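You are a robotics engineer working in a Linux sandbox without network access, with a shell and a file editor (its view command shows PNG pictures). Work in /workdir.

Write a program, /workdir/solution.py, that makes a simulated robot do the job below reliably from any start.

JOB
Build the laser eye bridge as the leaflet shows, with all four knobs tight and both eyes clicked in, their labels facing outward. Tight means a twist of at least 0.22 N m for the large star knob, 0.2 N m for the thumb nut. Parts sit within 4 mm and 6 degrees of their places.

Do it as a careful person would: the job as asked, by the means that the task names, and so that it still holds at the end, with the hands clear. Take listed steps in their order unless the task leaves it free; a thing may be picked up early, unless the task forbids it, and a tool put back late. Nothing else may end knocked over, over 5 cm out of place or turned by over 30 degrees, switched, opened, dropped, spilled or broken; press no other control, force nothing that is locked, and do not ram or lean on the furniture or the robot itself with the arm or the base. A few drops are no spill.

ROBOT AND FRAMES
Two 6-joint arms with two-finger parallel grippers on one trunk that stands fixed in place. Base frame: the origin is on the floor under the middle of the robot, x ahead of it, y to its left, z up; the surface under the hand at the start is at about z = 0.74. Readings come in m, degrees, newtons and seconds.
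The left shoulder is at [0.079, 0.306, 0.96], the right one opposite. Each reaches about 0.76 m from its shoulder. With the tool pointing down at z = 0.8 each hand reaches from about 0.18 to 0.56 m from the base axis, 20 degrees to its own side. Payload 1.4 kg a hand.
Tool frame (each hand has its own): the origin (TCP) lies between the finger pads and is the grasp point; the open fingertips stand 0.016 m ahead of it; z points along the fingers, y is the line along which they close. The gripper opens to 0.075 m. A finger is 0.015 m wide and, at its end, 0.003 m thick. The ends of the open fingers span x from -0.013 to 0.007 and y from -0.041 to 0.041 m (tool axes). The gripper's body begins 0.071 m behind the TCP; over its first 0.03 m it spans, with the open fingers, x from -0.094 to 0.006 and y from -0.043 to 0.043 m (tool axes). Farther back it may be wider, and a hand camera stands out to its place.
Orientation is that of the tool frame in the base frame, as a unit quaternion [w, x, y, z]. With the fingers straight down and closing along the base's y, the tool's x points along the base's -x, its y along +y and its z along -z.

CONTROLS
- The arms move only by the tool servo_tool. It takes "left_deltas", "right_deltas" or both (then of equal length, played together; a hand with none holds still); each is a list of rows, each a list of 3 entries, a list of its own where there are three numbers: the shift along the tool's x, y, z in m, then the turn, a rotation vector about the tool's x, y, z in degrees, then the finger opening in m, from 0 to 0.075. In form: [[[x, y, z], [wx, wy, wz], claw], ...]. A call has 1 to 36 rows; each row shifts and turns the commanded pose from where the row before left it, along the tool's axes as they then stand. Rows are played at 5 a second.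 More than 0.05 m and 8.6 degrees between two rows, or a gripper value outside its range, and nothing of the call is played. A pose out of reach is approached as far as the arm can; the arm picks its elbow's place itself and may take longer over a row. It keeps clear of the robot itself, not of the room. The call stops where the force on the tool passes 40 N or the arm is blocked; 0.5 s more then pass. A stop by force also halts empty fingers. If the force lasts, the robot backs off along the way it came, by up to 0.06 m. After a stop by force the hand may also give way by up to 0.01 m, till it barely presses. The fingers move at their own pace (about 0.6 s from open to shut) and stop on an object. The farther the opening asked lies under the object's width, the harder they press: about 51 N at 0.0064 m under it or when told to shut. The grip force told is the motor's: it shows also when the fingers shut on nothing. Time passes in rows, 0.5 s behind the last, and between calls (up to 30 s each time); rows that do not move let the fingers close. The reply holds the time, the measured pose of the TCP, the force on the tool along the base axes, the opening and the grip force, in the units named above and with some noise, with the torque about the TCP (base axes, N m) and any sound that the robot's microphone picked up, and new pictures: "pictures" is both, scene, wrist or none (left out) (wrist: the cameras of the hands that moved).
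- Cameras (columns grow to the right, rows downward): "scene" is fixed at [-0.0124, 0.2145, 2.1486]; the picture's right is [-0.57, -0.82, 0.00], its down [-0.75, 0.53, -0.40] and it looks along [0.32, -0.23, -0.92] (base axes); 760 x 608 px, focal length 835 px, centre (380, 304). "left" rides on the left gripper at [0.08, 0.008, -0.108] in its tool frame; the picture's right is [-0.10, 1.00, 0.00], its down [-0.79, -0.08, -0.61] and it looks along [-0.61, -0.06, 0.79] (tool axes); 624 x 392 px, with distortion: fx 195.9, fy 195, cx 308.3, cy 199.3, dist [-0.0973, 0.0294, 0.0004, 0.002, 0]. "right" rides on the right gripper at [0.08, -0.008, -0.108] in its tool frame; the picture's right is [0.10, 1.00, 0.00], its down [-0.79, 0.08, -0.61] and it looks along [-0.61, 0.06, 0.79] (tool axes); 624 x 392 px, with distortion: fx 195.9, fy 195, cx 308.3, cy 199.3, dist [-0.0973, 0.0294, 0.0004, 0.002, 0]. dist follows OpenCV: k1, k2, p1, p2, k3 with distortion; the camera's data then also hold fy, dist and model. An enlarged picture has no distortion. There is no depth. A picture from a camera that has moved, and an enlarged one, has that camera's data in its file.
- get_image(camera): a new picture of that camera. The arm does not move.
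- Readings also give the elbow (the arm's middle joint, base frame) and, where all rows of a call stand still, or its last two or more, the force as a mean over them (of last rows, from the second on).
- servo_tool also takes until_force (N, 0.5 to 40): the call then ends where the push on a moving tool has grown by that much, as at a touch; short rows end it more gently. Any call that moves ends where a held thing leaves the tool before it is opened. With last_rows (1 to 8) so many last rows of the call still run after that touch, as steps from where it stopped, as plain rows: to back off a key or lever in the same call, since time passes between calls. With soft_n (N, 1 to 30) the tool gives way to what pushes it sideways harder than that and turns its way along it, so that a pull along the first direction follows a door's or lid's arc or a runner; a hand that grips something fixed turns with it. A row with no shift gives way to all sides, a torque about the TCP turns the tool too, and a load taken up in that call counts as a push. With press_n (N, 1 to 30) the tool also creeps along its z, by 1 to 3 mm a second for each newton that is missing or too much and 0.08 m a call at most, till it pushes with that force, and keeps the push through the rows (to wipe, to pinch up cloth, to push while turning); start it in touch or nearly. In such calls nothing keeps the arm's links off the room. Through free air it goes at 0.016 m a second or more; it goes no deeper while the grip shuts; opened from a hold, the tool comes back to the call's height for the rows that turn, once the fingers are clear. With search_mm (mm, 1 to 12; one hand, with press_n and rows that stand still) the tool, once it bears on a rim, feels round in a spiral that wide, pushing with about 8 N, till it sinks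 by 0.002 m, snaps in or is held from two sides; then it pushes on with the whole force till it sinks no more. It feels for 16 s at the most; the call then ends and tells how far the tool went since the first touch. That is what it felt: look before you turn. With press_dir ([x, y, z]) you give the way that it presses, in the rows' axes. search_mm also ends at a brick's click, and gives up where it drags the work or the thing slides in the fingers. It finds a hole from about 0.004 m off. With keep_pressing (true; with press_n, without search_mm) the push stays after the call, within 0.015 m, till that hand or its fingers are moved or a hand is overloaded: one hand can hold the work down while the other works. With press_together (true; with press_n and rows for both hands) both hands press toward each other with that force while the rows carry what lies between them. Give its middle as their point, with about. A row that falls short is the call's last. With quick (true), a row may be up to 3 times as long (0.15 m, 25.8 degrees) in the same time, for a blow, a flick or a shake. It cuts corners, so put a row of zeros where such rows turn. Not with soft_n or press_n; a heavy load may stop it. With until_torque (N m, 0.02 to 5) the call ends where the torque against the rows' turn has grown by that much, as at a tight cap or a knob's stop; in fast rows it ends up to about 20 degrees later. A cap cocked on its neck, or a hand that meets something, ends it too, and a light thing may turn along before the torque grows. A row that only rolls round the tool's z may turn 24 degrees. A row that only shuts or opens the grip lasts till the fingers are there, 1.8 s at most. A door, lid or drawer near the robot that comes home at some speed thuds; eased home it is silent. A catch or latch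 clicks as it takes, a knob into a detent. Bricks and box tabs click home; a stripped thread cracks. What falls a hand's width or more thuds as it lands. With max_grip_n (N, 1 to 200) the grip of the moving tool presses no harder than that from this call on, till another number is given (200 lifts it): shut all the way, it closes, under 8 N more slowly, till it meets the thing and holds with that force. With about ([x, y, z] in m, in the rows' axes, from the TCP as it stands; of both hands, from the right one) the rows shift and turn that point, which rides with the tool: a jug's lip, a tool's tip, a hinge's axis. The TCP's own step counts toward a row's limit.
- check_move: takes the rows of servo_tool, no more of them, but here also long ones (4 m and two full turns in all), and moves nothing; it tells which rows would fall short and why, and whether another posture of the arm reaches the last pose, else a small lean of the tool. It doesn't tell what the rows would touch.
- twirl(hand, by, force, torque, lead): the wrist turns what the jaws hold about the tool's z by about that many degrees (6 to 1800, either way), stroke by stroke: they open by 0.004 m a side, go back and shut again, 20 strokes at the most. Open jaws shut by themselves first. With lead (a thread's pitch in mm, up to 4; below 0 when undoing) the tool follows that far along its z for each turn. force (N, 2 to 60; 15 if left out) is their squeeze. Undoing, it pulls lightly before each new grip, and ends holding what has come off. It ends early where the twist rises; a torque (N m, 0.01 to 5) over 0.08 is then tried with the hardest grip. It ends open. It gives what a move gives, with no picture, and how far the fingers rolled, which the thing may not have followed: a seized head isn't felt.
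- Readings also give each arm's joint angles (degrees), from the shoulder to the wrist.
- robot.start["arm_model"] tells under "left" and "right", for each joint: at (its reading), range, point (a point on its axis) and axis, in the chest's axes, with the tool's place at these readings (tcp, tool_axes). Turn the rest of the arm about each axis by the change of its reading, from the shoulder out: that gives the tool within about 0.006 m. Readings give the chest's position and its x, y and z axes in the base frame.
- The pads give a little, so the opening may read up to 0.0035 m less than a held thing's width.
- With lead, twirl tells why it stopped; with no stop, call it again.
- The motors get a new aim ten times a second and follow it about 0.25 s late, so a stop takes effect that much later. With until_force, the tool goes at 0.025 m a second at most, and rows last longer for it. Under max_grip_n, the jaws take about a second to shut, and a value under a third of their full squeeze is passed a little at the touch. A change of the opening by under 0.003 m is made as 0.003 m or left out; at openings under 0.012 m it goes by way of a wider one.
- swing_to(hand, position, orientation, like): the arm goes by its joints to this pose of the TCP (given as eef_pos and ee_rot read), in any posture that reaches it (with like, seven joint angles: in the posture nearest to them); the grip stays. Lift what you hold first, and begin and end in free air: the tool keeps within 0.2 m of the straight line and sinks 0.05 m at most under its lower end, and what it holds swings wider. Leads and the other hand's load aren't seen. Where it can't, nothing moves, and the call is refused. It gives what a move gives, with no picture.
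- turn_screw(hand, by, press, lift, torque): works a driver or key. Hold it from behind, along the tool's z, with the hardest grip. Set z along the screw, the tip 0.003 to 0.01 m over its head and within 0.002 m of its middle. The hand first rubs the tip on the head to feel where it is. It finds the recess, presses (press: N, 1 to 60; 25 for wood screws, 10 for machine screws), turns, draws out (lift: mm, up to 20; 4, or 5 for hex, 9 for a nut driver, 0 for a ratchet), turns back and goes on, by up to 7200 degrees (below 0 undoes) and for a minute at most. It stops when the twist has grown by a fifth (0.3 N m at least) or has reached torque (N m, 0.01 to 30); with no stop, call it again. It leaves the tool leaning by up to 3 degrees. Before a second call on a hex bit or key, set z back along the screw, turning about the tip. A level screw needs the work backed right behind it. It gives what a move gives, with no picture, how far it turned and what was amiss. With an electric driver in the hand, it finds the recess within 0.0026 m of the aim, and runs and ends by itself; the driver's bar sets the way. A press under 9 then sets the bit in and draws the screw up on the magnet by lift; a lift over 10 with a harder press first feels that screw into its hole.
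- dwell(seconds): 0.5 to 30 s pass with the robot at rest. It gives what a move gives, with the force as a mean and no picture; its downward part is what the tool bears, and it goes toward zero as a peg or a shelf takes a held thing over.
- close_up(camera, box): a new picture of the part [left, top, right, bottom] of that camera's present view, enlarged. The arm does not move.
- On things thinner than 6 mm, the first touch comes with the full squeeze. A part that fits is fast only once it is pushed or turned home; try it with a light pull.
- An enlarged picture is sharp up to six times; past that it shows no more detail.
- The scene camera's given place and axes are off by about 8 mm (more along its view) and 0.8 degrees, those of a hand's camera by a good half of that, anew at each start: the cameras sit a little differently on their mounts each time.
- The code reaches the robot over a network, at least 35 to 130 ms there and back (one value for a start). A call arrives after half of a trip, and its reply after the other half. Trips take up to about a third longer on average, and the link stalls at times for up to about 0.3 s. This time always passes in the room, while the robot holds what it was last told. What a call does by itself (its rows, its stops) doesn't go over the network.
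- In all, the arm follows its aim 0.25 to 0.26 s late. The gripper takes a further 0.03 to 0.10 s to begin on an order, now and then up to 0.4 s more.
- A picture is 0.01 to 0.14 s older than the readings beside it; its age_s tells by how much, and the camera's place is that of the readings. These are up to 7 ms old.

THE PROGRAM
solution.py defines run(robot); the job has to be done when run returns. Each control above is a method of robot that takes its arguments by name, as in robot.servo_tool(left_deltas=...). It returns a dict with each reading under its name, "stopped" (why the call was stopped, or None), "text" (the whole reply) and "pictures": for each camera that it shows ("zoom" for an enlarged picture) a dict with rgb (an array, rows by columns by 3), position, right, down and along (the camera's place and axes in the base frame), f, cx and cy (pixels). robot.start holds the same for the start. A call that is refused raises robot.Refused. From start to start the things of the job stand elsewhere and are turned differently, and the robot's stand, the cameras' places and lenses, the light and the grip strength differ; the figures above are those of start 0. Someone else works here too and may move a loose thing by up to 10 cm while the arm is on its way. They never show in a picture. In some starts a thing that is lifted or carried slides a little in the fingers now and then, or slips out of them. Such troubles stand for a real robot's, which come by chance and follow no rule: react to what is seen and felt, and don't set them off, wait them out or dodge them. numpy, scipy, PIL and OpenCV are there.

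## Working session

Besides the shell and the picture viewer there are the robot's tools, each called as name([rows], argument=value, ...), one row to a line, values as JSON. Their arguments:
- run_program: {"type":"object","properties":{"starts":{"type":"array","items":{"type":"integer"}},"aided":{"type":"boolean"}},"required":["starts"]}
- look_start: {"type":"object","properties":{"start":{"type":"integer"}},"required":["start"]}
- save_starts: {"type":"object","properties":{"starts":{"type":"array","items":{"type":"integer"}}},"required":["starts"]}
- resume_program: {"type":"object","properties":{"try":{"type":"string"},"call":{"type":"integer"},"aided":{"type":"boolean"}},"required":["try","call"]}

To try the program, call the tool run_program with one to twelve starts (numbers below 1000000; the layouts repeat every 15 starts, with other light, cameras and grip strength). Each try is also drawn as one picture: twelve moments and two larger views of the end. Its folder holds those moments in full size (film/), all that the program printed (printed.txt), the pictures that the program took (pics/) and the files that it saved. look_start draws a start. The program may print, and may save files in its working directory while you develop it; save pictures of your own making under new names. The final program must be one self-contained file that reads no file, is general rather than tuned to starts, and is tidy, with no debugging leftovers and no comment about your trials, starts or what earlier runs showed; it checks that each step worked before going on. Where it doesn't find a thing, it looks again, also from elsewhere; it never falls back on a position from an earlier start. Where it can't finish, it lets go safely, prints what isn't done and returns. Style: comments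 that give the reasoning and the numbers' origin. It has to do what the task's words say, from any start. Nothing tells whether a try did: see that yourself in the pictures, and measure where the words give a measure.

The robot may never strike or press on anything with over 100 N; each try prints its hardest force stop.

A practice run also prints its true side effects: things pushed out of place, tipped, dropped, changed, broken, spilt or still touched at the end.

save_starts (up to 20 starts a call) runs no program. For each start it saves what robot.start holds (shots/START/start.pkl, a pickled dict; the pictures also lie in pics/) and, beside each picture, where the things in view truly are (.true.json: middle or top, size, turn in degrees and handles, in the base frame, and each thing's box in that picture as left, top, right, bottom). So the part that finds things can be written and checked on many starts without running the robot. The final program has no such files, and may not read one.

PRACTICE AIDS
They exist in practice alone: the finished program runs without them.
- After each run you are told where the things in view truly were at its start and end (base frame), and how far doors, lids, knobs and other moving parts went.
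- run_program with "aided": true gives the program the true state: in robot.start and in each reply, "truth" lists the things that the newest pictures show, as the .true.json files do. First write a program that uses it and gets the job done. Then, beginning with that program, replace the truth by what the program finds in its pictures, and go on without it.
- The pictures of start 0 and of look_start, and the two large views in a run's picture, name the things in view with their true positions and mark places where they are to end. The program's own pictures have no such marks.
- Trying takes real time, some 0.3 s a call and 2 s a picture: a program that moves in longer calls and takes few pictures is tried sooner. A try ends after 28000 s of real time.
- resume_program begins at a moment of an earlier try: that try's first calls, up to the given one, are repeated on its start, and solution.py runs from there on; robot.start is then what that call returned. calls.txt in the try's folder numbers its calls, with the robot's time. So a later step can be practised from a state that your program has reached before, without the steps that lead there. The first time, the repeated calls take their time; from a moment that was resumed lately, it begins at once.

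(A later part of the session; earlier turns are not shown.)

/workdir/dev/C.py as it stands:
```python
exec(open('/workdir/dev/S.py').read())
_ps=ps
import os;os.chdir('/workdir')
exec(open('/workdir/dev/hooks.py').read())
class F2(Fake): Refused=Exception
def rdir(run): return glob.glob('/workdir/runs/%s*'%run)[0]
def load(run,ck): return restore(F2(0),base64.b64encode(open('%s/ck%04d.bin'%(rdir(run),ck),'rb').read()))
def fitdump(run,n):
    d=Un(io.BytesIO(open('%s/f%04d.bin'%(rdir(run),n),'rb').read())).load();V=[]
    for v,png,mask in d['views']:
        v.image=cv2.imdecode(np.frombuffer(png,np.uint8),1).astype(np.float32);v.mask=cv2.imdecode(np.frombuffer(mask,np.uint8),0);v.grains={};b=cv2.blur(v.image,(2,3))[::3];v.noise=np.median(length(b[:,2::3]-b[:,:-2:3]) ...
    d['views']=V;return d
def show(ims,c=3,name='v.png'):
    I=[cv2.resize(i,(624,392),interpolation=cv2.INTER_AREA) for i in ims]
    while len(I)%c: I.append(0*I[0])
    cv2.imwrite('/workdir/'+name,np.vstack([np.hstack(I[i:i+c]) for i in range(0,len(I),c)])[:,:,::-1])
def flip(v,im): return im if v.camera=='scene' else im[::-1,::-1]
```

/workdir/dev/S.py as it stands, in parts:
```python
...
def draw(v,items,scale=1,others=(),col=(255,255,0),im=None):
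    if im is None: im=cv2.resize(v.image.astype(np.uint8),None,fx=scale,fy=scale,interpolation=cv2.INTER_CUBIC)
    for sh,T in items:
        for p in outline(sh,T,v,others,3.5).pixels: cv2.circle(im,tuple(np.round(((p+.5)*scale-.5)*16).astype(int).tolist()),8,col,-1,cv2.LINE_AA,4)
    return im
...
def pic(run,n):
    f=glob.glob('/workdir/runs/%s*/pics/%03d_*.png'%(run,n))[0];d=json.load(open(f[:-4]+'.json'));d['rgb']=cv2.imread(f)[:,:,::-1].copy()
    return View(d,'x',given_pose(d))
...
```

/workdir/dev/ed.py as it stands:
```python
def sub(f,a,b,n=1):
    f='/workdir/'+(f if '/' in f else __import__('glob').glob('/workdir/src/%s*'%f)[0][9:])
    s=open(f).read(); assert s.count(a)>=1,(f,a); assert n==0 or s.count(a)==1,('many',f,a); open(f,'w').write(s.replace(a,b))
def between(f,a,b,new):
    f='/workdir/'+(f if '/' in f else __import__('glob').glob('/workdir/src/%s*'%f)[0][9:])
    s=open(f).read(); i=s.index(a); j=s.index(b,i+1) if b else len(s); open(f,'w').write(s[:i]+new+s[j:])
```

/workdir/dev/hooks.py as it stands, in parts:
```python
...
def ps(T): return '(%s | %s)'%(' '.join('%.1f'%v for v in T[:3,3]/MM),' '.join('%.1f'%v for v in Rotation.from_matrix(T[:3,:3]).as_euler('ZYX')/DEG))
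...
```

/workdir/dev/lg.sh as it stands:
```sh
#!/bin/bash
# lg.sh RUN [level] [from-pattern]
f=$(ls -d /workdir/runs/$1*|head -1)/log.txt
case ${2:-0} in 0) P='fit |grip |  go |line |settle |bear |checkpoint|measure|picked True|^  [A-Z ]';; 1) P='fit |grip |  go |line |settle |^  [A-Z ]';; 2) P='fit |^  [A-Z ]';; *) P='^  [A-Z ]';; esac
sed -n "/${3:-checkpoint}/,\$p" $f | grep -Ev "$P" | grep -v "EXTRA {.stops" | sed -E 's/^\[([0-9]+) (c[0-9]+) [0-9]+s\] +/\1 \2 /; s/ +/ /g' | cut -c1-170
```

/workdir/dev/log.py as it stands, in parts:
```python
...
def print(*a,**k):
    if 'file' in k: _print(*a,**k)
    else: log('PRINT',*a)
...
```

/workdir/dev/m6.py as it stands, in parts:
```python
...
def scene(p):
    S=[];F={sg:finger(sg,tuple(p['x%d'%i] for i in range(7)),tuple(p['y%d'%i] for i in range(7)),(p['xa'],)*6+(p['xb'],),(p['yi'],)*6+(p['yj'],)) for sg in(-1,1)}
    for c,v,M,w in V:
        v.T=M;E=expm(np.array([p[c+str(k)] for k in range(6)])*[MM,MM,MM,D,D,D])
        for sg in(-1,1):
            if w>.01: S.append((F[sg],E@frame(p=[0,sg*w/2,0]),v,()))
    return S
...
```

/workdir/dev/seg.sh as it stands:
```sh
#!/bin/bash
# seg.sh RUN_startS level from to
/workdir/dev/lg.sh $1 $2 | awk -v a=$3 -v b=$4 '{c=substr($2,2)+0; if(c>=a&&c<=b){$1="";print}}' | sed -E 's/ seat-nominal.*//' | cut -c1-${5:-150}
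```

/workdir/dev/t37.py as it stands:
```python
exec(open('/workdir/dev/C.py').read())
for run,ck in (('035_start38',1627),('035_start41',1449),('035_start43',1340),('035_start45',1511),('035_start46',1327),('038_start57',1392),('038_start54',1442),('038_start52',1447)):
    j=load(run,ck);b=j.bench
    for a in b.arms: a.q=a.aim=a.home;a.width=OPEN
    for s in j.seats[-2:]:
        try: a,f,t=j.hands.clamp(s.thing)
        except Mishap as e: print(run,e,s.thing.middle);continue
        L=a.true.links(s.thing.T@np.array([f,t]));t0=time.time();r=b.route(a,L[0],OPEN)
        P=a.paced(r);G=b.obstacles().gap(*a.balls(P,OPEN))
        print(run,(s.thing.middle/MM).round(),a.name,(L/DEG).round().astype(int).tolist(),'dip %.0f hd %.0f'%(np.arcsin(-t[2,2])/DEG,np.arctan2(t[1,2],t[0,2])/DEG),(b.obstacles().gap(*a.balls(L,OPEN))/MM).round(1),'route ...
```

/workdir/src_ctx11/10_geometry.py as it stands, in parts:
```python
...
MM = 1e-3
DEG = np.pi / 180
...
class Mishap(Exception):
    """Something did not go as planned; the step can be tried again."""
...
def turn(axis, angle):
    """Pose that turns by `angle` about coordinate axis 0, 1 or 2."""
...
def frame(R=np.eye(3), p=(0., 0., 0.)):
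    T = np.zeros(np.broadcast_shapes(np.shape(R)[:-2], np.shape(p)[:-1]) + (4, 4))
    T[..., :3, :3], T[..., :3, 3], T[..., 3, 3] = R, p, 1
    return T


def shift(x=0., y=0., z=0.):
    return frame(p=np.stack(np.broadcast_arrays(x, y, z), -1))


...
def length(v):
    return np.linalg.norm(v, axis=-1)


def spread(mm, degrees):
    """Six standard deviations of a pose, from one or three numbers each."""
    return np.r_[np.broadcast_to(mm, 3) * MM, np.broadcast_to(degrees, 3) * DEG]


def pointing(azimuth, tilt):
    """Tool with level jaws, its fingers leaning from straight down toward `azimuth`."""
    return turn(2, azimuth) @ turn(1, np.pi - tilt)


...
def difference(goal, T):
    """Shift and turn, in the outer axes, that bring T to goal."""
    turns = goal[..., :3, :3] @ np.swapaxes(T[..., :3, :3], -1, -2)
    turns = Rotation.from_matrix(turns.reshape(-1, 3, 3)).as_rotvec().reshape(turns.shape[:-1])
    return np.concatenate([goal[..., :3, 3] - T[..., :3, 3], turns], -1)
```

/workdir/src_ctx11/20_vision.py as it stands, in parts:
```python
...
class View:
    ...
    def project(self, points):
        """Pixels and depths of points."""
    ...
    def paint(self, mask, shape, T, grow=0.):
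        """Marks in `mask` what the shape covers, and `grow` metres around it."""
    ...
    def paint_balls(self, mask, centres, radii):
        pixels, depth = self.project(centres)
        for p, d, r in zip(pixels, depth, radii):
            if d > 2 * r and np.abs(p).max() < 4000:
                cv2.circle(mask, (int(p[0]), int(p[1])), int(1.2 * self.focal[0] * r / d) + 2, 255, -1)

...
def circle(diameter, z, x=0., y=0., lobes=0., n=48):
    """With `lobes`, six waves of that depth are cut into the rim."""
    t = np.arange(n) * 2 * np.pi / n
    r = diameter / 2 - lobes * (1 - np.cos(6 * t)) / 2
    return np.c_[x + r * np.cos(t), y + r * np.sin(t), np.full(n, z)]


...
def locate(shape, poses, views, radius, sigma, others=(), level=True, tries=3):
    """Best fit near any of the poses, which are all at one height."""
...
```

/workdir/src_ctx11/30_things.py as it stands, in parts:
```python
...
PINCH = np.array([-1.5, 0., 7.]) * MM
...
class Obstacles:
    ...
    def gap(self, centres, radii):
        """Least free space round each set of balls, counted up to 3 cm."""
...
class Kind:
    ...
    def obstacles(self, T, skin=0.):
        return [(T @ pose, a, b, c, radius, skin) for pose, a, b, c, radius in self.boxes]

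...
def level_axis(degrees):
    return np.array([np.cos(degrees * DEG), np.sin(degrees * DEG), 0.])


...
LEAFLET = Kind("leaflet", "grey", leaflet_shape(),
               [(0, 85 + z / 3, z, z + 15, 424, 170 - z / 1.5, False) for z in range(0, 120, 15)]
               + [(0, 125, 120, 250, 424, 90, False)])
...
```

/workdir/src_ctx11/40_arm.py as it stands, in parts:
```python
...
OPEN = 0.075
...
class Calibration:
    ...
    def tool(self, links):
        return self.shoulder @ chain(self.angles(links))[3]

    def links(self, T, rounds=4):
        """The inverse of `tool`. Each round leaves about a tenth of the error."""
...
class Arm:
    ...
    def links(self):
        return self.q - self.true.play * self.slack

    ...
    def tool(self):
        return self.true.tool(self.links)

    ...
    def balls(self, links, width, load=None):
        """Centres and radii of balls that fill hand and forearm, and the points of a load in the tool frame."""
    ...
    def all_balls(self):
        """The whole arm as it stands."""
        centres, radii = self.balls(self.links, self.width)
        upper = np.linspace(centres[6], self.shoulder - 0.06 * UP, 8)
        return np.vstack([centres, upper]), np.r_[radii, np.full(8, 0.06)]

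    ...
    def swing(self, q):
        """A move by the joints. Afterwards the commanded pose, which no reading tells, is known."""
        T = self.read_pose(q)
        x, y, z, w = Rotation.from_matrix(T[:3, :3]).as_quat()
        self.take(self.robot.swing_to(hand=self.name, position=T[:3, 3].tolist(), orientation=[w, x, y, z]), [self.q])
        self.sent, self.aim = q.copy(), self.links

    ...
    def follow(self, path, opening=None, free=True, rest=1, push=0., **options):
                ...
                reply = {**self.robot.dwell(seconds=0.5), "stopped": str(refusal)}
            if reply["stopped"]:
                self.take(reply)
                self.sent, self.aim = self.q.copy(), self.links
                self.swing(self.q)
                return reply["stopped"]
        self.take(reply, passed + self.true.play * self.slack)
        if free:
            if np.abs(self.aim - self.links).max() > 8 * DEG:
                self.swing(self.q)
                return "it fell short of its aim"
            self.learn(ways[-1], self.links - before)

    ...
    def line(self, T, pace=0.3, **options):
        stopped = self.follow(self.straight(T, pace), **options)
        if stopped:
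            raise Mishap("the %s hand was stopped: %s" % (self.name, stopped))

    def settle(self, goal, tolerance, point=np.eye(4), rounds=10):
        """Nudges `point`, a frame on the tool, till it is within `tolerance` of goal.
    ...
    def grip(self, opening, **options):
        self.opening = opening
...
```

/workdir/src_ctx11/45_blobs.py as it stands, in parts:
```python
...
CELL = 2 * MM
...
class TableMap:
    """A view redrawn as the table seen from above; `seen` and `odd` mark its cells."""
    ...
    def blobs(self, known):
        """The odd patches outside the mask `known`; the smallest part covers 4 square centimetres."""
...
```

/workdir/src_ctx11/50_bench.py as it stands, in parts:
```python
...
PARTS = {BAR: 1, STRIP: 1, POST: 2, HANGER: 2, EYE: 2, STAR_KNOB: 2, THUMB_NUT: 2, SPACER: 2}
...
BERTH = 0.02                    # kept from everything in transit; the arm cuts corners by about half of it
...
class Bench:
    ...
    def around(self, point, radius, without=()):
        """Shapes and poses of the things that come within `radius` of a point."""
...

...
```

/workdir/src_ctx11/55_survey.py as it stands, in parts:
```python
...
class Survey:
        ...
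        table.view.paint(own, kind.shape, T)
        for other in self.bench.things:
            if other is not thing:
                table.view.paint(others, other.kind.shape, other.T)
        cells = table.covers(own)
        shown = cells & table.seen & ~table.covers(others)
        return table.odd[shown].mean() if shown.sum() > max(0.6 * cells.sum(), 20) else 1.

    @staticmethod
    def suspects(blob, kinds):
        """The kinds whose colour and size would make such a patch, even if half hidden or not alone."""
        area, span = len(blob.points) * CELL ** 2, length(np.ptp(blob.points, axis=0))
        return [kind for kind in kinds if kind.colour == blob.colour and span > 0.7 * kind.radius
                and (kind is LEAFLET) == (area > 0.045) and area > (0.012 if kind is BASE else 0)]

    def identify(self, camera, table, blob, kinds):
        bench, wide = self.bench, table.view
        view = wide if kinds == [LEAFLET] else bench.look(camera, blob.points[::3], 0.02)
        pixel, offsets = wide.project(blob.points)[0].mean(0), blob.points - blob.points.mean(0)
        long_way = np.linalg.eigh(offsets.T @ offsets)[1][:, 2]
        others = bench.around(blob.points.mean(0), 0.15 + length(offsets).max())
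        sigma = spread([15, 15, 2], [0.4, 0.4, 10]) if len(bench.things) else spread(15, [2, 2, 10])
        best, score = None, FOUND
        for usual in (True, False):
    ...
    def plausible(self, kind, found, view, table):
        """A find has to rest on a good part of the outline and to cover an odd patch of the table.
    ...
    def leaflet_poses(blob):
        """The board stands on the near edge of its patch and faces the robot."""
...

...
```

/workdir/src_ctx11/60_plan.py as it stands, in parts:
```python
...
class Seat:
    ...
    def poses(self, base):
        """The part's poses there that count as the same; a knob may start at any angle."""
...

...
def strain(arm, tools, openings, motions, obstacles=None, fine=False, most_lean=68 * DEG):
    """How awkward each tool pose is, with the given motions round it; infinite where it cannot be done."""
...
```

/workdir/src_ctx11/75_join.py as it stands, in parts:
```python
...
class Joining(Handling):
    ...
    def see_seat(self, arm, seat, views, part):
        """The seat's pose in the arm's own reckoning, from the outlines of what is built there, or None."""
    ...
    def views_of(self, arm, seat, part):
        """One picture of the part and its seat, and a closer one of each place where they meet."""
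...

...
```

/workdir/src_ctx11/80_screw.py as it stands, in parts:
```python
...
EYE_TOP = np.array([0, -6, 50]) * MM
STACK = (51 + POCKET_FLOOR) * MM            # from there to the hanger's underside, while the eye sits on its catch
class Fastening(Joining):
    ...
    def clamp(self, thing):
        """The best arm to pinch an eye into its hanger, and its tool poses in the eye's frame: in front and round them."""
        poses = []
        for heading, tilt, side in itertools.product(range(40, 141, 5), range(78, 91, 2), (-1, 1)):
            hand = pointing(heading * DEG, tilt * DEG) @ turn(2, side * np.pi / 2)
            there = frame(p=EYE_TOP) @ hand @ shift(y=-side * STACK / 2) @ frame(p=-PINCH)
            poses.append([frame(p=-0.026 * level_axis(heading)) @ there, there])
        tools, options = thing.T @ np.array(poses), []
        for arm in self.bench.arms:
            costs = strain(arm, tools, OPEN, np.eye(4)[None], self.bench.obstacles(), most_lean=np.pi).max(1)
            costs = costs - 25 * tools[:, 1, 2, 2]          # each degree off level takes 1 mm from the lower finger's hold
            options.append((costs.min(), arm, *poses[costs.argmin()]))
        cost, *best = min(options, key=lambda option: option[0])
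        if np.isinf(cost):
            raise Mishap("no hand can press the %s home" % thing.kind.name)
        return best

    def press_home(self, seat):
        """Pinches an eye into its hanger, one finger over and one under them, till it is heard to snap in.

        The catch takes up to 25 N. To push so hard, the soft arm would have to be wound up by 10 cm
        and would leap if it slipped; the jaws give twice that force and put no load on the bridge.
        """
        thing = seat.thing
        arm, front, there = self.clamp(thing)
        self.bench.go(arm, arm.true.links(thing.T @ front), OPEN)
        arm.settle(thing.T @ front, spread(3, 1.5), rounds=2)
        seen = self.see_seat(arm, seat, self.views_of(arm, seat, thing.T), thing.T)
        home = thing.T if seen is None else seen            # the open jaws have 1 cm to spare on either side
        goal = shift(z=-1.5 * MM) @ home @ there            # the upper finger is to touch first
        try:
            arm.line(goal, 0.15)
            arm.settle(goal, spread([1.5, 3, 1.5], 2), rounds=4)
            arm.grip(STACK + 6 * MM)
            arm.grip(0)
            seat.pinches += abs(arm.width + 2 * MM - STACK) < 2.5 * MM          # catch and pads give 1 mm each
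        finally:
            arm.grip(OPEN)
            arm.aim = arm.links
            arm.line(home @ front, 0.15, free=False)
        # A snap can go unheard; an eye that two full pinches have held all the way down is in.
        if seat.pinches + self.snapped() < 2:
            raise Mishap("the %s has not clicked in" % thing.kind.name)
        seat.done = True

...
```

```bash
cd /workdir && cat > /tmp/e.py <<'EOF'
exec(open('/workdir/dev/ed.py').read())
sub('80',"frame(p=-0.026 * level_axis(heading))","frame(p=-0.05 * level_axis(heading))")
between('80',"        arm.settle(thing.T @ front, spread(3, 1.5), rounds=2)","            arm.grip(STACK + 6 * MM)",'''        self.reach(arm, thing.T @ front, spread(5, 2))
        try:
            self.reach(arm, thing.T @ (front + there) / 2, spread(3, 1.5))
            seen = self.see_seat(arm, seat, self.views_of(arm, seat, thing.T), thing.T)
            home = thing.T if seen is None else seen            # the open jaws have 1 cm to spare on either side
            self.reach(arm, shift(z=-1.5 * MM) @ home @ there, spread([1.5, 3, 1.5], 2))    # the upper finger touches first
''')
sub('80',"arm.line(home @ front, 0.15, free=False)","arm.line(thing.T @ front, 0.2, free=False)")
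sub('80',"    def press_home(self, seat):",'''    @staticmethod
    def reach(arm, goal, tolerance):
        arm.line(goal, 0.15)
        arm.settle(goal, tolerance, rounds=3)
        if np.abs(difference(goal, arm.tool) / tolerance).max() > 3:
            raise Mishap("the %s hand does not get where it should" % arm.name)

    def press_home(self, seat):''')
sub('40','''            if np.abs(self.aim - self.links).max() > 8 * DEG:
                self.swing(self.q)
''','''            # In free air the tool ends within 12 mm of its aim.
            if np.abs(self.aim - self.links).max() > 8 * DEG or length((self.true.tool(self.aim) - self.tool)[:3, 3]) > 0.022:
                self.sag = np.zeros(6)
                self.swing(self.q)
''')
EOF
python /tmp/e.py; python dev/t37.py; dev/seg.sh 038_start52 2 828 846; dev/seg.sh 038_start54 1 270 335
```

```text
035_start38 [478.  55. 868.] right [[65, 65, 92, -65, 74, -89], [59, 67, 87, -63, 68, -89]] dip -0 hd 80 [9.9 8.4] route gap 10
035_start38 [478. 145. 868.] right [[61, 59, 111, -80, 30, -90], [58, 63, 97, -71, 27, -90]] dip -0 hd 120 [7.5 7.3] route gap 8
035_start41 [482. -91. 868.] left [[-66, 67, 87, -61, -71, 85], [-61, 70, 80, -58, -66, 85]] dip -0 hd 95 [8.5 8.6] route gap 9
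035_start41 [481.  -1. 868.] left [[-62, 60, 107, -74, -72, 85], [-56, 62, 101, -71, -66, 86]] dip -0 hd 100 [12.2  8.4] route gap 12
035_start43 [479. -49. 868.] right [[59, 57, 113, -78, 74, -94], [53, 59, 109, -76, 68, -95]] dip -0 hd 75 [16.   8.2] route gap 16
035_start43 [479.  41. 868.] right [[65, 63, 95, -66, 74, -94], [59, 65, 90, -64, 69, -95]] dip -0 hd 80 [11.3  8.4] route gap 11
035_start45 [ 485. -141.  868.] left [[-69, 67, 85, -65, -64, 89], [-64, 71, 76, -60, -59, 89]] dip -0 hd 85 [4.9 8.4] route gap 5
035_start45 [484. -51. 868.] left [[-66, 62, 100, -73, -71, 88], [-60, 64, 94, -70, -65, 89]] dip -0 hd 95 [10.   8.6] route gap 10
035_start46 [470. -55. 868.] right [[60, 58, 110, -77, 79, -86], [53, 59, 107, -77, 72, -87]] dip -0 hd 70 [17.3  8.1] route gap 17
035_start46 [471.  35. 868.] right [[65, 62, 98, -71, 74, -87], [59, 64, 93, -68, 68, -87]] dip -0 hd 80 [5.3 8.4] route gap 5
038_start57 [479.  50. 870.] right [[65, 64, 93, -65, 74, -87], [59, 66, 88, -63, 68, -88]] dip -0 hd 80 [11.5  9. ] route gap 12
038_start57 [480. 140. 870.] right [[61, 58, 111, -80, 30, -89], [58, 62, 98, -72, 27, -89]] dip -0 hd 120 [8.5 8.1] route gap 8
038_start54 [484.  57. 870.] right [[65, 62, 98, -68, 70, -89], [59, 65, 91, -64, 65, -90]] dip -0 hd 85 [9.4 9.2] route gap 9
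038_start54 [483. 147. 870.] right [[63, 60, 106, -75, 39, -90], [60, 65, 93, -67, 35, -90]] dip -0 hd 115 [8.  8.2] route gap 8
038_start52 [476. -96. 870.] right [[57, 56, 115, -80, 81, -89], [50, 57, 113, -81, 74, -91]] dip -0 hd 65 [29.3  8.7] route gap 27
038_start52 [476.  -6. 870.] left [[-64, 58, 108, -75, -76, 82], [-58, 60, 103, -73, -70, 83]] dip -0 hd 100 [7.9 9. ] route gap 8
 c828 bear 2.5 err [-2.57 -1.04 -3.83 | -0.20 1.07 0.22] F [2.6, 4.0, -0.9] tw 0.0 w 46.0
 c829 bear 2.5 err [-2.47 -0.87 -4.05 | -0.05 1.00 0.14] F [0.0, -0.4, -0.6] tw 0.08 w 46.0
 c830 bear 2.5 err [-2.54 0.20 -4.45 | 0.13 0.98 0.32] F [1.0, 2.7, -1.0] tw -0.02 w 46.0
 c830 feel [-0.91 0.37 -4.87 | 0.13 0.98 0.32]
 c832 measure: part-home [0.66 1.28 6.00 | 0.81 1.98 0.95] depth 12.5
 c833 line False err [-1.68 0.24 -8.00 | -0.06 0.18 0.02] F [-1.9, -1.5, 3.3] sag [-0.27 -0.93 -0.69 -2.45 0.79 0.36]
 c835 grip 49.5 -> 49.0 0.6 moved [2.45 2.18 2.31 | 0.64 -0.74 -0.01]
 c837 grip 58.0 -> 58.0 0.0 moved [0.20 -1.39 0.06 | -0.53 -0.11 -0.08]
 c839 gauge hanger 0.1 [2.17 1.04 0.81 | 0.24 0.47 -2.15]
 c840 line err [-9.31 -3.73 -16.38 | -2.46 2.79 0.59] F [-2.9, -3.3, -1.9] sag [-0.09 -0.65 -0.54 -0.66 0.48 0.28]
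 c840 === checkpoint 840 thumb nut
 c841 scan scene
 c841 PICK thumb nut [623. 341.36 756.04] left cost 3.5 tilt 55 open 42 pinch [-0. 0. 21.]
 c842 go right [-52. 5. 96. 69. -1. -7.] err [-0.03 -1.17 -0.54 -0.06 0.41 0.48] 8s
 c843 grip 42.2 -> 41.8 0.1 moved [-0.49 -0.12 0.72 | 0.01 0.10 0.01]
 c844 go left [15. 56. 75. 16. 46. 47.] err [-0.26 -0.9 -0.07 0.33 -0.37 -0.31] 13s
 c846 line err [-1.79 -0.15 -3.05 | -0.24 0.23 0.16] F [-2.9, -0.6, 2.8] sag [ 0.04 -0. 0.25 -0.29 0.06 0.06]
 c277 measure: part-home [0.70 -0.08 30.79 | -0.25 -0.89 0.83] depth 25.9
 c286 measure: part-home [1.87 0.29 29.84 | 0.38 -1.19 -0.52] depth 25.9
 c289 measure: part-home [-0.85 -0.02 22.63 | 0.24 0.66 -2.76] depth 25.9
 c297 gauge post 19.2 [0.87 0.43 19.99 | -0.67 3.13 0.29]
 c298 PRINT Step not done, as the post does not sit in its place; trying again.
 c299 === checkpoint 299 post
 c300 scan scene
 c300 PICK post [510.22 228.33 837.82] left cost 0.4 tilt 17 open 37 pinch [-0. 0. 88.]
 c310 picked True moved [-0.59 -0.83 -0.33 | -0.89 1.46 0.00] in hand pinch [ 0.31 1.95 88.86]
 c310 === checkpoint 310 post held
 c315 measure: part-home [-9.00 -0.01 35.53 | -0.23 -0.84 -0.28] depth 25.9
 c318 measure: part-home [1.42 -0.08 30.84 | -0.24 -0.56 0.09] depth 25.9
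 c321 measure: part-home [-0.19 0.17 20.27 | -0.14 0.36 0.12] depth 25.9
 c329 gauge post -0.0 [0.09 0.03 0.67 | -0.19 -0.30 -0.09]
 c330 === checkpoint 330 spacer
 c331 scan scene
 c331 PICK spacer [598.74 535.47 748.49] left cost 1.6 tilt 45 open 41 pinch [-0. 0. 13.]
```

```bash
cd /workdir && cat > /tmp/e.py <<'EOF'
exec(open('/workdir/dev/ed.py').read())
between('80',"        poses = []\n        for heading, tilt, side","        cost, *best = min(options, key=lambda option: option[0])\n        if np.isinf(cost):\n            raise Mishap(\"no hand can press",'''        poses, obstacles = [], self.bench.obstacles()
        for heading, tilt, side, back in itertools.product(range(40, 141, 5), range(78, 91, 2), (-1, 1), (26, 34, 42)):
            hand = pointing(heading * DEG, tilt * DEG) @ turn(2, side * np.pi / 2)
            there = frame(p=EYE_TOP) @ hand @ shift(y=-side * STACK / 2) @ frame(p=-PINCH)
            poses.append([frame(p=-back * MM * level_axis(heading)) @ there, there])
        tools, options = thing.T @ np.array(poses), []
        for arm in self.bench.arms:
            costs = strain(arm, tools, OPEN, np.eye(4)[None], obstacles, most_lean=np.pi).max(1)
            costs = costs - 25 * tools[:, 1, 2, 2]          # each degree off level takes 1 mm from the lower finger's hold
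            live = np.isfinite(costs)
            if live.any():                  # the level hand only just fits between the robot's stand and the bridge
                gaps = obstacles.gap(*arm.balls(arm.true.links(tools[live, 0]), OPEN))
                costs[live] += 150 * np.maximum(1.2 * BERTH - gaps, 0)
            options.append((costs.min(), arm, *poses[costs.argmin()]))
''')
EOF
python /tmp/e.py; python dev/t37.py
```

```text
035_start38 [478.  55. 868.] right [[63, 65, 91, -65, 72, -89], [59, 67, 87, -63, 68, -89]] dip -0 hd 80 [21.6  8.4] route gap 16
035_start38 [478. 145. 868.] right [[59, 59, 109, -78, 48, 90], [56, 62, 102, -74, 45, 90]] dip -0 hd 100 [21.1  8.4] route gap 19
035_start41 [482. -91. 868.] right [[53, 58, 113, -78, 78, -85], [47, 59, 110, -76, 72, -86]] dip -0 hd 65 [25.1  8. ] route gap 23
035_start41 [481.  -1. 868.] right [[59, 61, 103, -71, 74, -85], [54, 63, 99, -68, 69, -86]] dip -0 hd 75 [23.7  8.2] route gap 22
035_start43 [479. -49. 868.] right [[58, 59, 107, -73, 78, -93], [53, 60, 104, -72, 73, -94]] dip -0 hd 70 [26.4  8.1] route gap 21
035_start43 [479.  41. 868.] right [[63, 64, 94, -65, 73, -94], [59, 65, 90, -64, 69, -95]] dip -0 hd 80 [21.6  8.4] route gap 18
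035_start45 [ 485. -141.  868.] left [[-62, 59, 107, -79, -57, -91], [-59, 61, 101, -75, -54, -91]] dip -0 hd 85 [21.8  8.6] route gap 19
035_start45 [484. -51. 868.] right [[58, 58, 112, -76, 75, -87], [52, 59, 108, -74, 70, -88]] dip -0 hd 75 [25.2  8.2] route gap 22
035_start46 [470. -55. 868.] right [[59, 58, 110, -77, 78, -86], [53, 59, 107, -77, 72, -87]] dip -0 hd 70 [23.   8.1] route gap 21
035_start46 [471.  35. 868.] right [[63, 65, 90, -65, 77, -86], [59, 66, 88, -64, 73, -87]] dip -0 hd 75 [21.   8.2] route gap 15
038_start57 [479.  50. 870.] right [[63, 65, 92, -65, 72, -88], [59, 66, 88, -63, 68, -88]] dip -0 hd 80 [21.1  9. ] route gap 16
038_start57 [480. 140. 870.] right [[59, 59, 110, -78, 48, 91], [56, 61, 103, -74, 45, 91]] dip -0 hd 100 [21.1  9. ] route gap 19
038_start54 [484.  57. 870.] right [[63, 63, 96, -67, 69, -89], [59, 65, 91, -64, 65, -90]] dip -0 hd 85 [21.6  9.2] route gap 19
038_start54 [483. 147. 870.] right [[58, 58, 113, -79, 44, 90], [54, 61, 103, -73, 40, 90]] dip -0 hd 105 [25.5  8.9] route gap 22
038_start52 [476. -96. 870.] right [[55, 56, 115, -81, 80, -89], [50, 57, 113, -81, 74, -91]] dip -0 hd 65 [24.6  8.7] route gap 23
038_start52 [476.  -6. 870.] left [[-62, 58, 107, -75, -74, 83], [-58, 60, 103, -73, -70, 83]] dip -0 hd 100 [19.9  9. ] route gap 19
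```

```bash
cd /workdir && cat src/45_blobs.py; cat dev/t38.py; grep -n "LEAFLET\b" src/30_things.py; grep -n "def leaflet_shape" -A14 src/30_things.py; ls runs/038_start54/pics | grep scene | head; grep -h "+leaflet\|checkpoint.*end" runs/03[578]*/log.txt | cut -c1-70 | grep -c leaflet; for d in runs/03[578]*; do grep -q "+leaflet" $d/log.txt || echo "no leaflet $d"; done
```

```text
# ----------------------------------------------------------------------------------------------
# Whatever stands out from the table's colour
# ----------------------------------------------------------------------------------------------

CELL = 2 * MM
# All of the table that a hand can reach, and a margin.
GRID = np.stack(np.meshgrid(np.arange(0.17, 0.86, CELL), np.arange(-0.72, 0.72, CELL), [TABLE], indexing="ij"),
                -1)[:, :, 0]
Blob = namedtuple("Blob", "points colour")


class TableMap:
    """A view redrawn as the table seen from above; `seen` and `odd` mark its cells."""

    def __init__(self, view, hidden):
        self.view = view
        self.pixels, depth = view.project(GRID)
        sharp = view.focal[0] * 4 * MM > depth * np.sqrt(length(GRID - view.T[:3, 3]) / (view.T[2, 3] - TABLE))
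        self.seen = sharp & view.shows(GRID) & ~self.covers(hidden)
        shade = np.log(cv2.GaussianBlur(view.sample(self.pixels), (0, 0), 0.8) + 8)
        # The commonest colour is the table's; light and glare shift it slowly from place to place.
        self.change = shade - np.median(shade[self.seen] if self.seen.any() else shade[0], 0)
        for _ in range(2):
            plain = (self.seen & ~self.stands_out()).astype(np.float32)
            share = cv2.blur(plain, (61, 61))[..., None]
            self.change -= cv2.blur(self.change * plain[..., None], (61, 61)) / (share + 0.01)
        self.odd = self.seen & self.stands_out()

    def covers(self, mask):
        return self.view.sample(self.pixels, mask) > 0

    def stands_out(self):
        """Shadows keep the table's hue and take up to half of its light."""
        light = self.change.mean(2)
        less_green, hue = self.change @ [0.5, -1, 0.5], length(self.change - light[..., None])
        return (less_green > np.where(light < -0.3, 0.045, 0.07)) | (hue > 0.16) | (light > 0.3) | (light < -0.75)

    def blobs(self, known):
        """The odd patches outside the mask `known`; the smallest part covers 4 square centimetres."""
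        odd = (self.odd & ~self.covers(known)).astype(np.uint8)
        odd = cv2.morphologyEx(odd, cv2.MORPH_OPEN, np.ones((2, 2), np.uint8))
        count, labels = cv2.connectedComponents(cv2.dilate(odd, np.ones((3, 3), np.uint8)))
        labels[odd == 0] = 0
        for label in np.flatnonzero(np.bincount(labels.ravel(), minlength=count)[1:] * CELL ** 2 > 1.5e-4) + 1:
            red, green, blue = self.change[labels == label].T
            colours = np.select([blue - red > 0.3, (red - green > 0.5) & (blue - green < -0.1), red - green > 0.65],
                                ["blue", "orange", "red"], "grey")
            for colour in np.unique(colours):
                points = GRID[labels == label][colours == colour]
                if len(points) * CELL ** 2 > 1.2e-4:
                    yield Blob(points, str(colour))


exec(open('/workdir/dev/C.py').read())
# smoke test of the changed code on stored pictures
j=load('035_start39',628);b=j.bench;d=fitdump('035_start39',271);v=d['views'][0]
b.look=lambda *a,**k:v
th=Thing(STAR_KNOB,d['T']);b.things.append(th);print(j.hands.sight(b.arms[0],th) is not None)
b.things.remove(th);a=[a for a in b.arms if a.name==v.camera][0];n=len(b.things);t=time.time();j.survey.scan(a,[STAR_KNOB]);print([(x.kind.name,x.middle,x.T[2,:3]) for x in b.things[n:]],time.time()-t)
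print(j.hands.sight(a,b.things[-1]) is not None, Plan(b,b.things[-1],j.seats[7]).pick().cost)
j=load('035_start42',239);b=j.bench;d=fitdump('035_start42',102);v=d['views'][0];b.look=lambda *a,**k:v;n=len(b.things);j.survey.scan(b.arms[0],[POST]);print([(x.kind.name,x.middle) for x in b.things[n:]])
print(j.hands.sight(b.arms[0],b.things[-1]) is not None);c=Plan(b,b.things[-1],j.seats[2]).pick();print(c.cost,ps(c.tool),ps(c.arm.true.tool(j.hands.above(c.arm,c.tool,c.opening))))
c.arm.held=b.things[-1];c.arm.in_hand=inverse(c.tool)@b.things[-1].T;print(ps(c.arm.true.tool(j.hands.above(c.arm,c.tool,.019))))
288:LEAFLET = Kind("leaflet", "grey", leaflet_shape(),
33:def leaflet_shape():
34-    """An A3 board that leans back by 34 degrees."""
35-    back, high = 297 * np.sin(34 * DEG), 297 * np.cos(34 * DEG)
36-    face = np.array([[-210, 0, 0], [210, 0, 0], [210, back, high], [-210, back, high]])
37-    foot = rectangle(420, back, 0, 0, back / 2)
38-    return Shape().mark(face, unit([0, -high, back]), tint=(1, 1, 1)).solid(np.vstack([face, foot]))
39-
40-
41-def stud_shape(bottom, top):
42-    rings = [circle(7.6, bottom), circle(7.6, top - 1.5), circle(5.9, top)]
43-    return Shape().loft(rings, 0.3, [0], weight=0.7)
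44-
45-
46-def post_shape():
47-    """Polished, it mirrors the table, and parts of its outline melt into it."""
000_scene.json
000_scene.png
003_scene.json
003_scene.png
079_scene.json
079_scene.png
1221_scene.json
1221_scene.png
123_scene.json
123_scene.png
21
no leaflet runs/037_start54
no leaflet runs/038_start54
```

```bash
cd /workdir && cat > dev/t41.py <<'EOF'
exec(open('/workdir/dev/C.py').read())
ims=[]
for run in ('038_start54','038_start57'):
    ck=int(sorted(glob.glob(rdir(run)+'/ck*.bin'))[0][-8:-4]);j=load(run,ck);b=j.bench
    b.things=[t for t in b.things if t.kind is not LEAFLET]
    n=sorted(int(os.path.basename(f).split('_')[0]) for f in glob.glob(rdir(run)+'/pics/*_scene.png'))[2]
    v=pic(run,n);v.T=b.scene.camera_pose;v.camera='scene'
    for arm in b.arms:
        arm.q=arm.home;c,r=arm.all_balls();v.paint_balls(v.mask,c,r+.01)
    table=TableMap(v,v.mask);known=np.zeros_like(v.mask)
    for t in b.things: v.paint(known,t.kind.shape,t.T,4*MM if t.kind in PARTS else 7*MM)
    im=v.image.astype(np.uint8).copy()
    for blob in table.blobs(known):
        area=len(blob.points)*CELL**2
        if area>.005:
            print(run,blob.colour,area,blob.points.mean(0),j.survey.suspects(blob,[LEAFLET]))
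            for p in v.project(blob.points[::7])[0]: cv2.circle(im,tuple(p.astype(int).tolist()),0,(255,0,0))
            f=locate(LEAFLET.shape,j.survey.leaflet_poses(blob),[v],.06,spread([15,15,2],[.4,.4,10]),b.around(blob.points.mean(0),.4))
            print(f.quality,ps(f.T),j.survey.plausible(LEAFLET,f,v,table));draw(v,[(LEAFLET.shape,f.T)],im=im)
    ims.append(im)
cv2.imwrite('v.png',np.hstack(ims)[:,:,::-1])
EOF
python dev/t41.py
```

```text
038_start54 grey 0.058688 [0.8  0.13 0.74] [<__main__.Kind object at 0x7f281594a210>]
0.4501071888457158 (745.6 89.5 739.7 | -84.7 -0.0 0.0) True
038_start57 grey 0.067492 [ 0.39 -0.63  0.74] [<__main__.Kind object at 0x7f281594a210>]
0.157648481105528 (144.7 -582.1 740.0 | -91.1 0.0 0.0) False
038_start57 grey 0.06136 [0.79 0.19 0.74] [<__main__.Kind object at 0x7f281594a210>]
0.765617572966424 (719.8 165.3 738.6 | -81.2 -0.0 0.4) True
```

View /workdir/v.png

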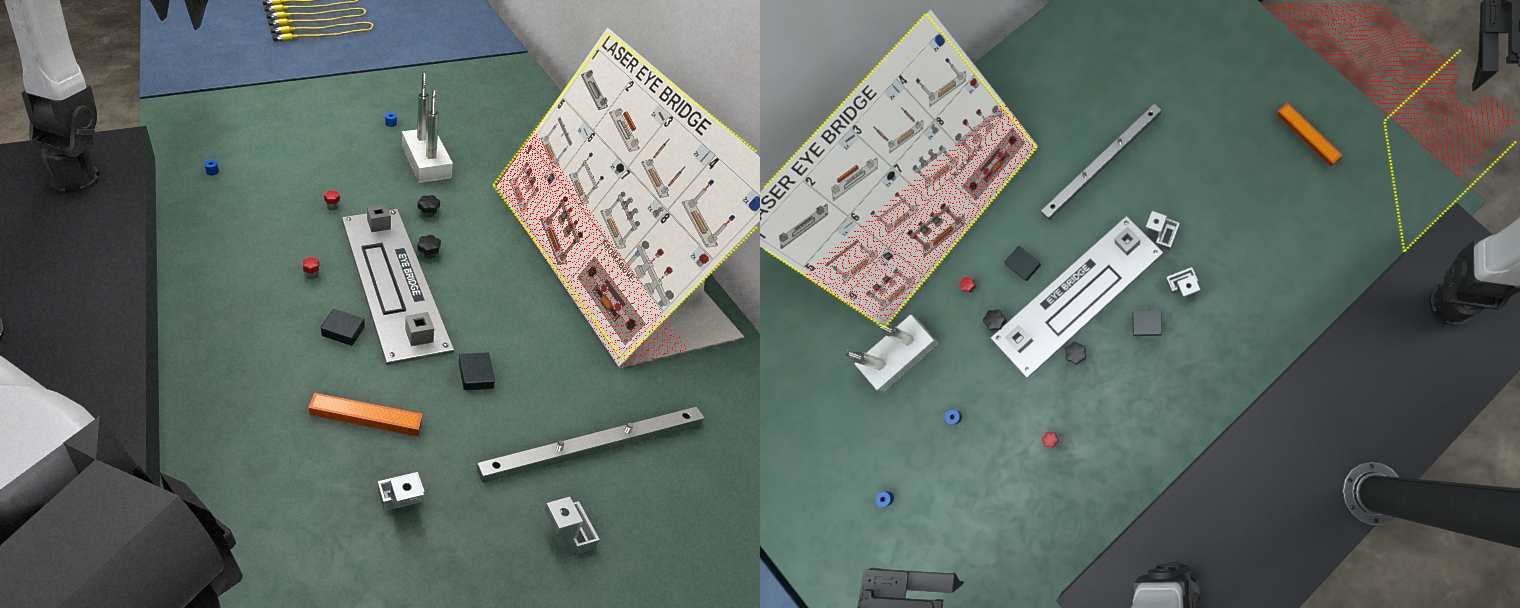

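```bash
cd /workdir && sed -n 150,334p src/30_things.py; grep -n "^FOUND\|^SURE" src/*.py
```

```text
    boxes:  (x, y, z0, z1, size in x, size in y, round) that hold it, for keeping clear
    copies: the turns that leave it the same
    grips:  (pinch point, closing direction, width, cost); the hand may come from any side round
            that direction. Costs count against a plain, firm grasp.
    weight: in newtons, from how far the arm sags under it
    flips:  the axes of half turns that leave its outline the same, but move its `markings`
    stand:  how high over the table it is when upright
    """

    def __init__(self, name, colour, shape, boxes, copies=(np.eye(4),), grips=(), weight=0.3, flips=(), markings=(),
                 stand=0.):
        self.name, self.colour, self.shape, self.copies = name, colour, shape, np.array(copies)
        self.weight, self.markings, self.stand = weight, markings, stand
        self.boxes = [(shift(x * MM, y * MM, (z0 + z1) / 2 * MM), a / 2 * MM, b / 2 * MM, (z1 - z0) / 2 * MM,
                       is_round * a / 2 * MM) for x, y, z0, z1, a, b, is_round in boxes]
        self.corners = np.vstack(shape.hulls)
        volumes = [a * b * c for _, a, b, c, _ in self.boxes]
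        self.middle = np.average([box[0][:3, 3] for box in self.boxes], 0, volumes)
        self.radius = length(self.corners - self.middle).max()
        self.flips = np.array([np.eye(4)] + [about(self.middle, turn(axis, np.pi)) for axis in flips])
        self.balls = self.fill()
        self.rests = [self.resting(np.eye(4), (0, 0))]
        if grips:
            self.grasps, self.widths, self.costs = self.all_grasps(grips)
            self.rests = self.all_rests()
            self.steady_rests = ([T for T in self.rests if self.tipping_angle(T) > 12 * DEG]
                                 or [T for T in self.rests if abs(T[2, 2]) < 0.05])

    def obstacles(self, T, skin=0.):
        return [(T @ pose, a, b, c, radius, skin) for pose, a, b, c, radius in self.boxes]

    def fill(self):
        """Points on the thing's hull pieces, 12 mm apart at most."""
        points = []
        for pose, a, b, c, radius in self.boxes:
            steps = [np.linspace(-h, h, 2 + int(h / 0.006)) for h in (a, b, c)]
            grid = np.array(list(itertools.product(*steps)))
            if radius:
                grid[:, :2] = unit(grid[:, :2]) * np.minimum(length(grid[:, :2]), radius)[:, None]
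            points.append(place(pose, grid))
        return np.vstack(points)

    def all_grasps(self, grips):
        """Tool poses in the thing's frame, every 5 degrees round each grip, where the hand has room."""
        centres, radii, opens = hand_balls(0)
        body, found = Obstacles(self.obstacles(np.eye(4))), []
        for point, axis, width, cost in grips:
            axis = unit(axis)
            x = unit(np.cross(axis, UP if abs(axis[2]) < 0.9 else [0, 1, 0]))
            start = frame(np.c_[x, axis, np.cross(x, axis)], np.array(point) * MM)
            poses = start @ turn(1, np.arange(0, 360, 5) * DEG) @ frame(p=-PINCH)
            balls = centres + np.outer(opens * (width + 3) * MM, [0, 1, 0])
            free = body.gap(balls @ np.swapaxes(poses[:, :3, :3], 1, 2) + poses[:, None, :3, 3], radii) > 0
            found += [(pose, width * MM, cost) for pose in poses[free]]
        return (np.array(column) for column in zip(*found))

    def all_rests(self):
        """Poses in which it can lie on the table, with its middle over the origin."""
        hull, ups = ConvexHull(self.corners), []
        for corners, plane in zip(hull.points[hull.simplices], hull.equations):
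            sides = np.cross(np.roll(corners, -1, 0) - corners, self.middle - corners) @ plane[:3]
            new = all((self.copies[:, :3, :3] @ up @ -plane[:3]).max() < 0.97 for up in ups)
            if new and (sides.min() > -1e-9 or sides.max() < 1e-9):
                ups.append(-plane[:3])
        return [self.resting(frame(Rotation.align_vectors([UP], [up])[0].as_matrix()), (0, 0))
                for up in sorted(ups, key=lambda up: -up[2])]

    def tipping_angle(self, T):
        corners, middle = place(T, self.corners), place(T, self.middle)
        foot = ConvexHull(corners[corners[:, 2] < corners[:, 2].min() + 0.2 * MM, :2], qhull_options="QJ")
        return np.arctan2(-(foot.equations @ np.r_[middle[:2], 1]).max(), middle[2] - TABLE)

    def resting(self, T, xy):
        """On the table, turned as T and with its middle over xy."""
        R = T[:3, :3]
        z = TABLE + self.stand * (R[2, 2] > 0.9) - (self.corners @ R[2]).min()
        return frame(R, np.r_[np.asarray(xy)[:2] - (R @ self.middle)[:2], z])

    def settled(self, T):
        """T without the errors of height and tilt, if it is near a way to rest on the table."""
        ups = np.array([R @ rest[2, :3] for rest in self.rests for R in self.copies[:, :3, :3]]) @ T[:3, :3].T
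        tilt = Rotation.align_vectors([UP], [ups[ups[:, 2].argmax()]])[0]
        pose = self.resting(frame(tilt.as_matrix()) @ T, place(T, self.middle))
        return pose if tilt.magnitude() < 5 * DEG and length(pose[:3, 3] - T[:3, 3]) < 7 * MM else T

    def nearest(self, T, other):
        """Of the poses that have the same outline as T, the one nearest to another."""
        poses = (T @ self.copies[:, None] @ self.flips).reshape(-1, 4, 4)
        return poses[np.abs(poses - other).sum((1, 2)).argmin()]

    def headings(self, T, step):
        """Turns about the upright, in steps, that make T look different."""
        alike = (self.copies[:, :3, :3] @ T[2, :3] @ T[2, :3] > 0.999).sum()
        return np.arange(0, 2 * np.pi / alike - 1e-6, step)


def turns(count):
    return turn(2, np.arange(count) * 2 * np.pi / count)


def level_axis(degrees):
    return np.array([np.cos(degrees * DEG), np.sin(degrees * DEG), 0.])


def both_ways(grips):
    return [(point, sign * np.array(axis), width, cost) for point, axis, width, cost in grips for sign in (1, -1)]


def knob_kind(name, colour, diameter, lobes, flats, tint):
    kind = Kind(name, colour, knob_shape(diameter, lobes, tint),
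                [(0, 0, 0, 14, 19, 19, True), (0, 0, 14, 26.5, flats + 1, flats + 1, True)], turns(6),
                [((0, 0, 21), Y, flats, 0), ((0, 0, 15), Y, flats, 1), ((0, 0, 20), X, diameter, 1.5),
                 ((0, 4, 20), X, diameter, 1.7), ((0, -4, 20), X, diameter, 1.7)])
    # Tipped over, it lies on its collar and on one lobe or two; it can also stand on its rim or its head.
    leans = [(np.arctan2(14, (across - 19) / 2), roll) for across, roll in ((diameter, 0), (flats, 30))]
    kind.rests[1:] = [kind.resting(turn(1, lean) @ turn(2, roll * DEG), (0, 0))
                      for lean, roll in leans + [(np.pi / 2, 30), (np.pi, 0)]]
    return kind


def marking(pairs, normal, tint, least):
    return Marking(np.swapaxes(pairs, 0, 1) * MM, normal, np.array(tint), least)


X, Y = level_axis(0), level_axis(90)
# Pairs of points on a marking and beside it. Between them the logarithm of the colour changes
# along `tint`; the least change that counts is under half of what the pictures show.
Marking = namedtuple("Marking", "points normal tint least")
PATTERN = marking([((x, y, 15), (x, np.sign(y) * 10.3, 15)) for x in np.arange(-58, 59, 2.3) for y in (-5, -2, 2, 5)],
                  UP, (-1, 1, 0), 0.06)
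LABEL = marking([((x, -8.5, z), (x, -8.5, 50 - z)) for x in range(-10, 11, 4) for z in (32, 36, 40)], -Y, (0, 1, 0), 0.4)
WINDOW = marking([((x, y, 0), (np.sign(x) * 16.5, y, 0)) for x in (-9, -5, 5, 9) for y in (-2, -1, 0, 1, 2)],
                 -UP, (1, -0.5, -0.5), 0.15)
BASE = Kind("base", "grey", base_shape(),
            [(0, -7.5, 0, PLATE_TOP, 320, 94, False), (0, FRAME_Y, 0, FRAME_TOP, 150, 34, False)]
            + [(x, 0, 0, SOCKET_TOP, 32, 32, False) for x in (-SOCKET_X, SOCKET_X)]
            + [(x, y, 0, 13, 10, 10, True) for x in (-149, 149) for y in (-44, 29)])
# As an obstacle the leaning board is a stair of boxes.
LEAFLET = Kind("leaflet", "grey", leaflet_shape(),
               [(0, 85 + z / 3, z, z + 15, 424, 170 - z / 1.5, False) for z in range(0, 120, 15)]
               + [(0, 125, 120, 250, 424, 90, False)])
RACK_FLOOR = 6 * MM
RACK_HOLES = [shift(x * MM, 0, RACK_FLOOR) for x in (-30, 30)]
RACK = Kind("rack", "grey", Shape().block(120.5, -30.2, 30.2, 0, 31.3), [(0, 0, 0, 32, 121, 61, False)], turns(2))
# A pinch point 13 mm over the table keeps the fingertips 2 mm off it at any tilt. The strip is
# taken higher, to clear its frame. Grips off a round part's axis are for when it has fallen over.
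STRIP = Kind("reflector strip", "orange", Shape().block(140, -12.05, 12.05, 0, 15, crease=0.5, tint=(1, -0.3, -0.7)),
             [(0, 0, 0, 15, 140, 24, False)], turns(2),
             [((x, 0, z), Y, 24, abs(x) / 60 + extra) for x in (-55, -35, -18, 0, 18, 35, 55)
              for z, extra in ((16, 0), (13, 0.2), (2, 0.2))]
             + both_ways([((x, y, 7.5), UP, 15, 0.3) for x in (-50, 0, 50) for y in (-4, 4)]),
             flips=[0], markings=[PATTERN])
POST = Kind("post", "grey", post_shape(),
            [(0, 0, 0, POST_FOOT, 12, 12, False), (0, 0, POST_FOOT, POST_BODY, 19, 19, True),
             (0, 0, POST_BODY, POST_TOP, 8, 8, True)], turns(4),
            [(88 * UP + off * level_axis(a + 90), level_axis(a), 19, abs(off) / 4)
             for a in range(0, 90, 10) for off in (0, -4, 4)], 2.2, stand=RACK_FLOOR)
SPACER = Kind("spacer", "blue",
              Shape().loft([circle(23, 0), circle(23, SPACER_TOP)], 0.5, tint=(-0.6, -0.4, 1))
              .mark(circle(9, SPACER_TOP), tint=DARK).mark(circle(9, 0)[::-1], -UP, tint=DARK),
              [(0, 0, 0, SPACER_TOP, 23, 23, True)],
              [*turns(36), *turns(36) @ about([0, 0, SPACER_TOP / 2 * MM], turn(0, np.pi))],
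              [((0, 0, 13), Y, 23, 0), ((-3, 0, 11), Y, 23, 0.7), ((3, 0, 11), Y, 23, 0.7)])
# The bar often lies across the arm's reach, where only its round studs can be gripped.
BAR = Kind("cross bar", "grey", bar_shape(),
           [(0, 0, 0, BAR_TOP, 290, 18, False)] + [(x, 0, BAR_TOP, BAR_STUD_TOP, 8, 8, True) for x in (-STUD_X, STUD_X)],
           turns(2),
           [((x, 0, 13), Y, 18, abs(x) / 25) for x in (-15, 0, 15)]
           + both_ways([((0, y, 8), UP, 16, 0.3) for y in (-4, 4)])
           + [((STUD_X, 0, BAR_TOP + 12), level_axis(a), 8, 1 + abs(np.sin(a * DEG))) for a in range(0, 360, 10)], 2.2)
STAR_KNOB = knob_kind("star knob", "grey", 37.9, 2.79, 35.2, DARK)
THUMB_NUT = knob_kind("thumb nut", "red", 26.74, 1.92, 24.2, (1, -1, -0.5))
HANGER = Kind("hanger", "grey", hanger_shape(),
              [(0, POCKET_Y, 0, POCKET_TOP, 47.2, 26.2, False), (0, -11.5, POCKET_TOP, TAB_TOP, 30, 4, False),
               (0, 0, TAB_BOTTOM, TAB_TOP, 30, 27, False), (0, 11.5, 43, TAB_TOP, 30, 4, False)],
              grips=both_ways([((0, -12, 59), X, 30, 0), ((0, -6, 53), X, 30, 0.2), ((0, 0, 54), Y, 27, 0.2)]
                              + [((0, y, z), X, 47.2, 0.4) for y, z in ((POCKET_Y, 14), (-17, 11), (-28, 11))]
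                              + [((x, POCKET_Y, 12), Y, 26.2, 0.6) for x in (-22, 22)]))
EYE = Kind("laser eye", "grey", eye_shape(), [(0, 0, 0, 50, 40, 17, False)],
           grips=both_ways([((0, y, z), X, 40, 0) for y in (-4.5, 4.5) for z in (7, 25, 43)]
                           + [((x, y, 25), UP, 50, 0.2) for y in (-4.5, 4.5) for x in (-13, 0, 13)]
                           + [((x, 0, z), Y, 17, 0.1) for x, z in ((0, 8), (0, 42), (-12, 25), (12, 25))]),
           flips=[0, 1, 2], markings=[LABEL, WINDOW])


src/20_vision.py:6:FOUND, SURE, PERFECT = 0.6, 0.85, 0.95
```

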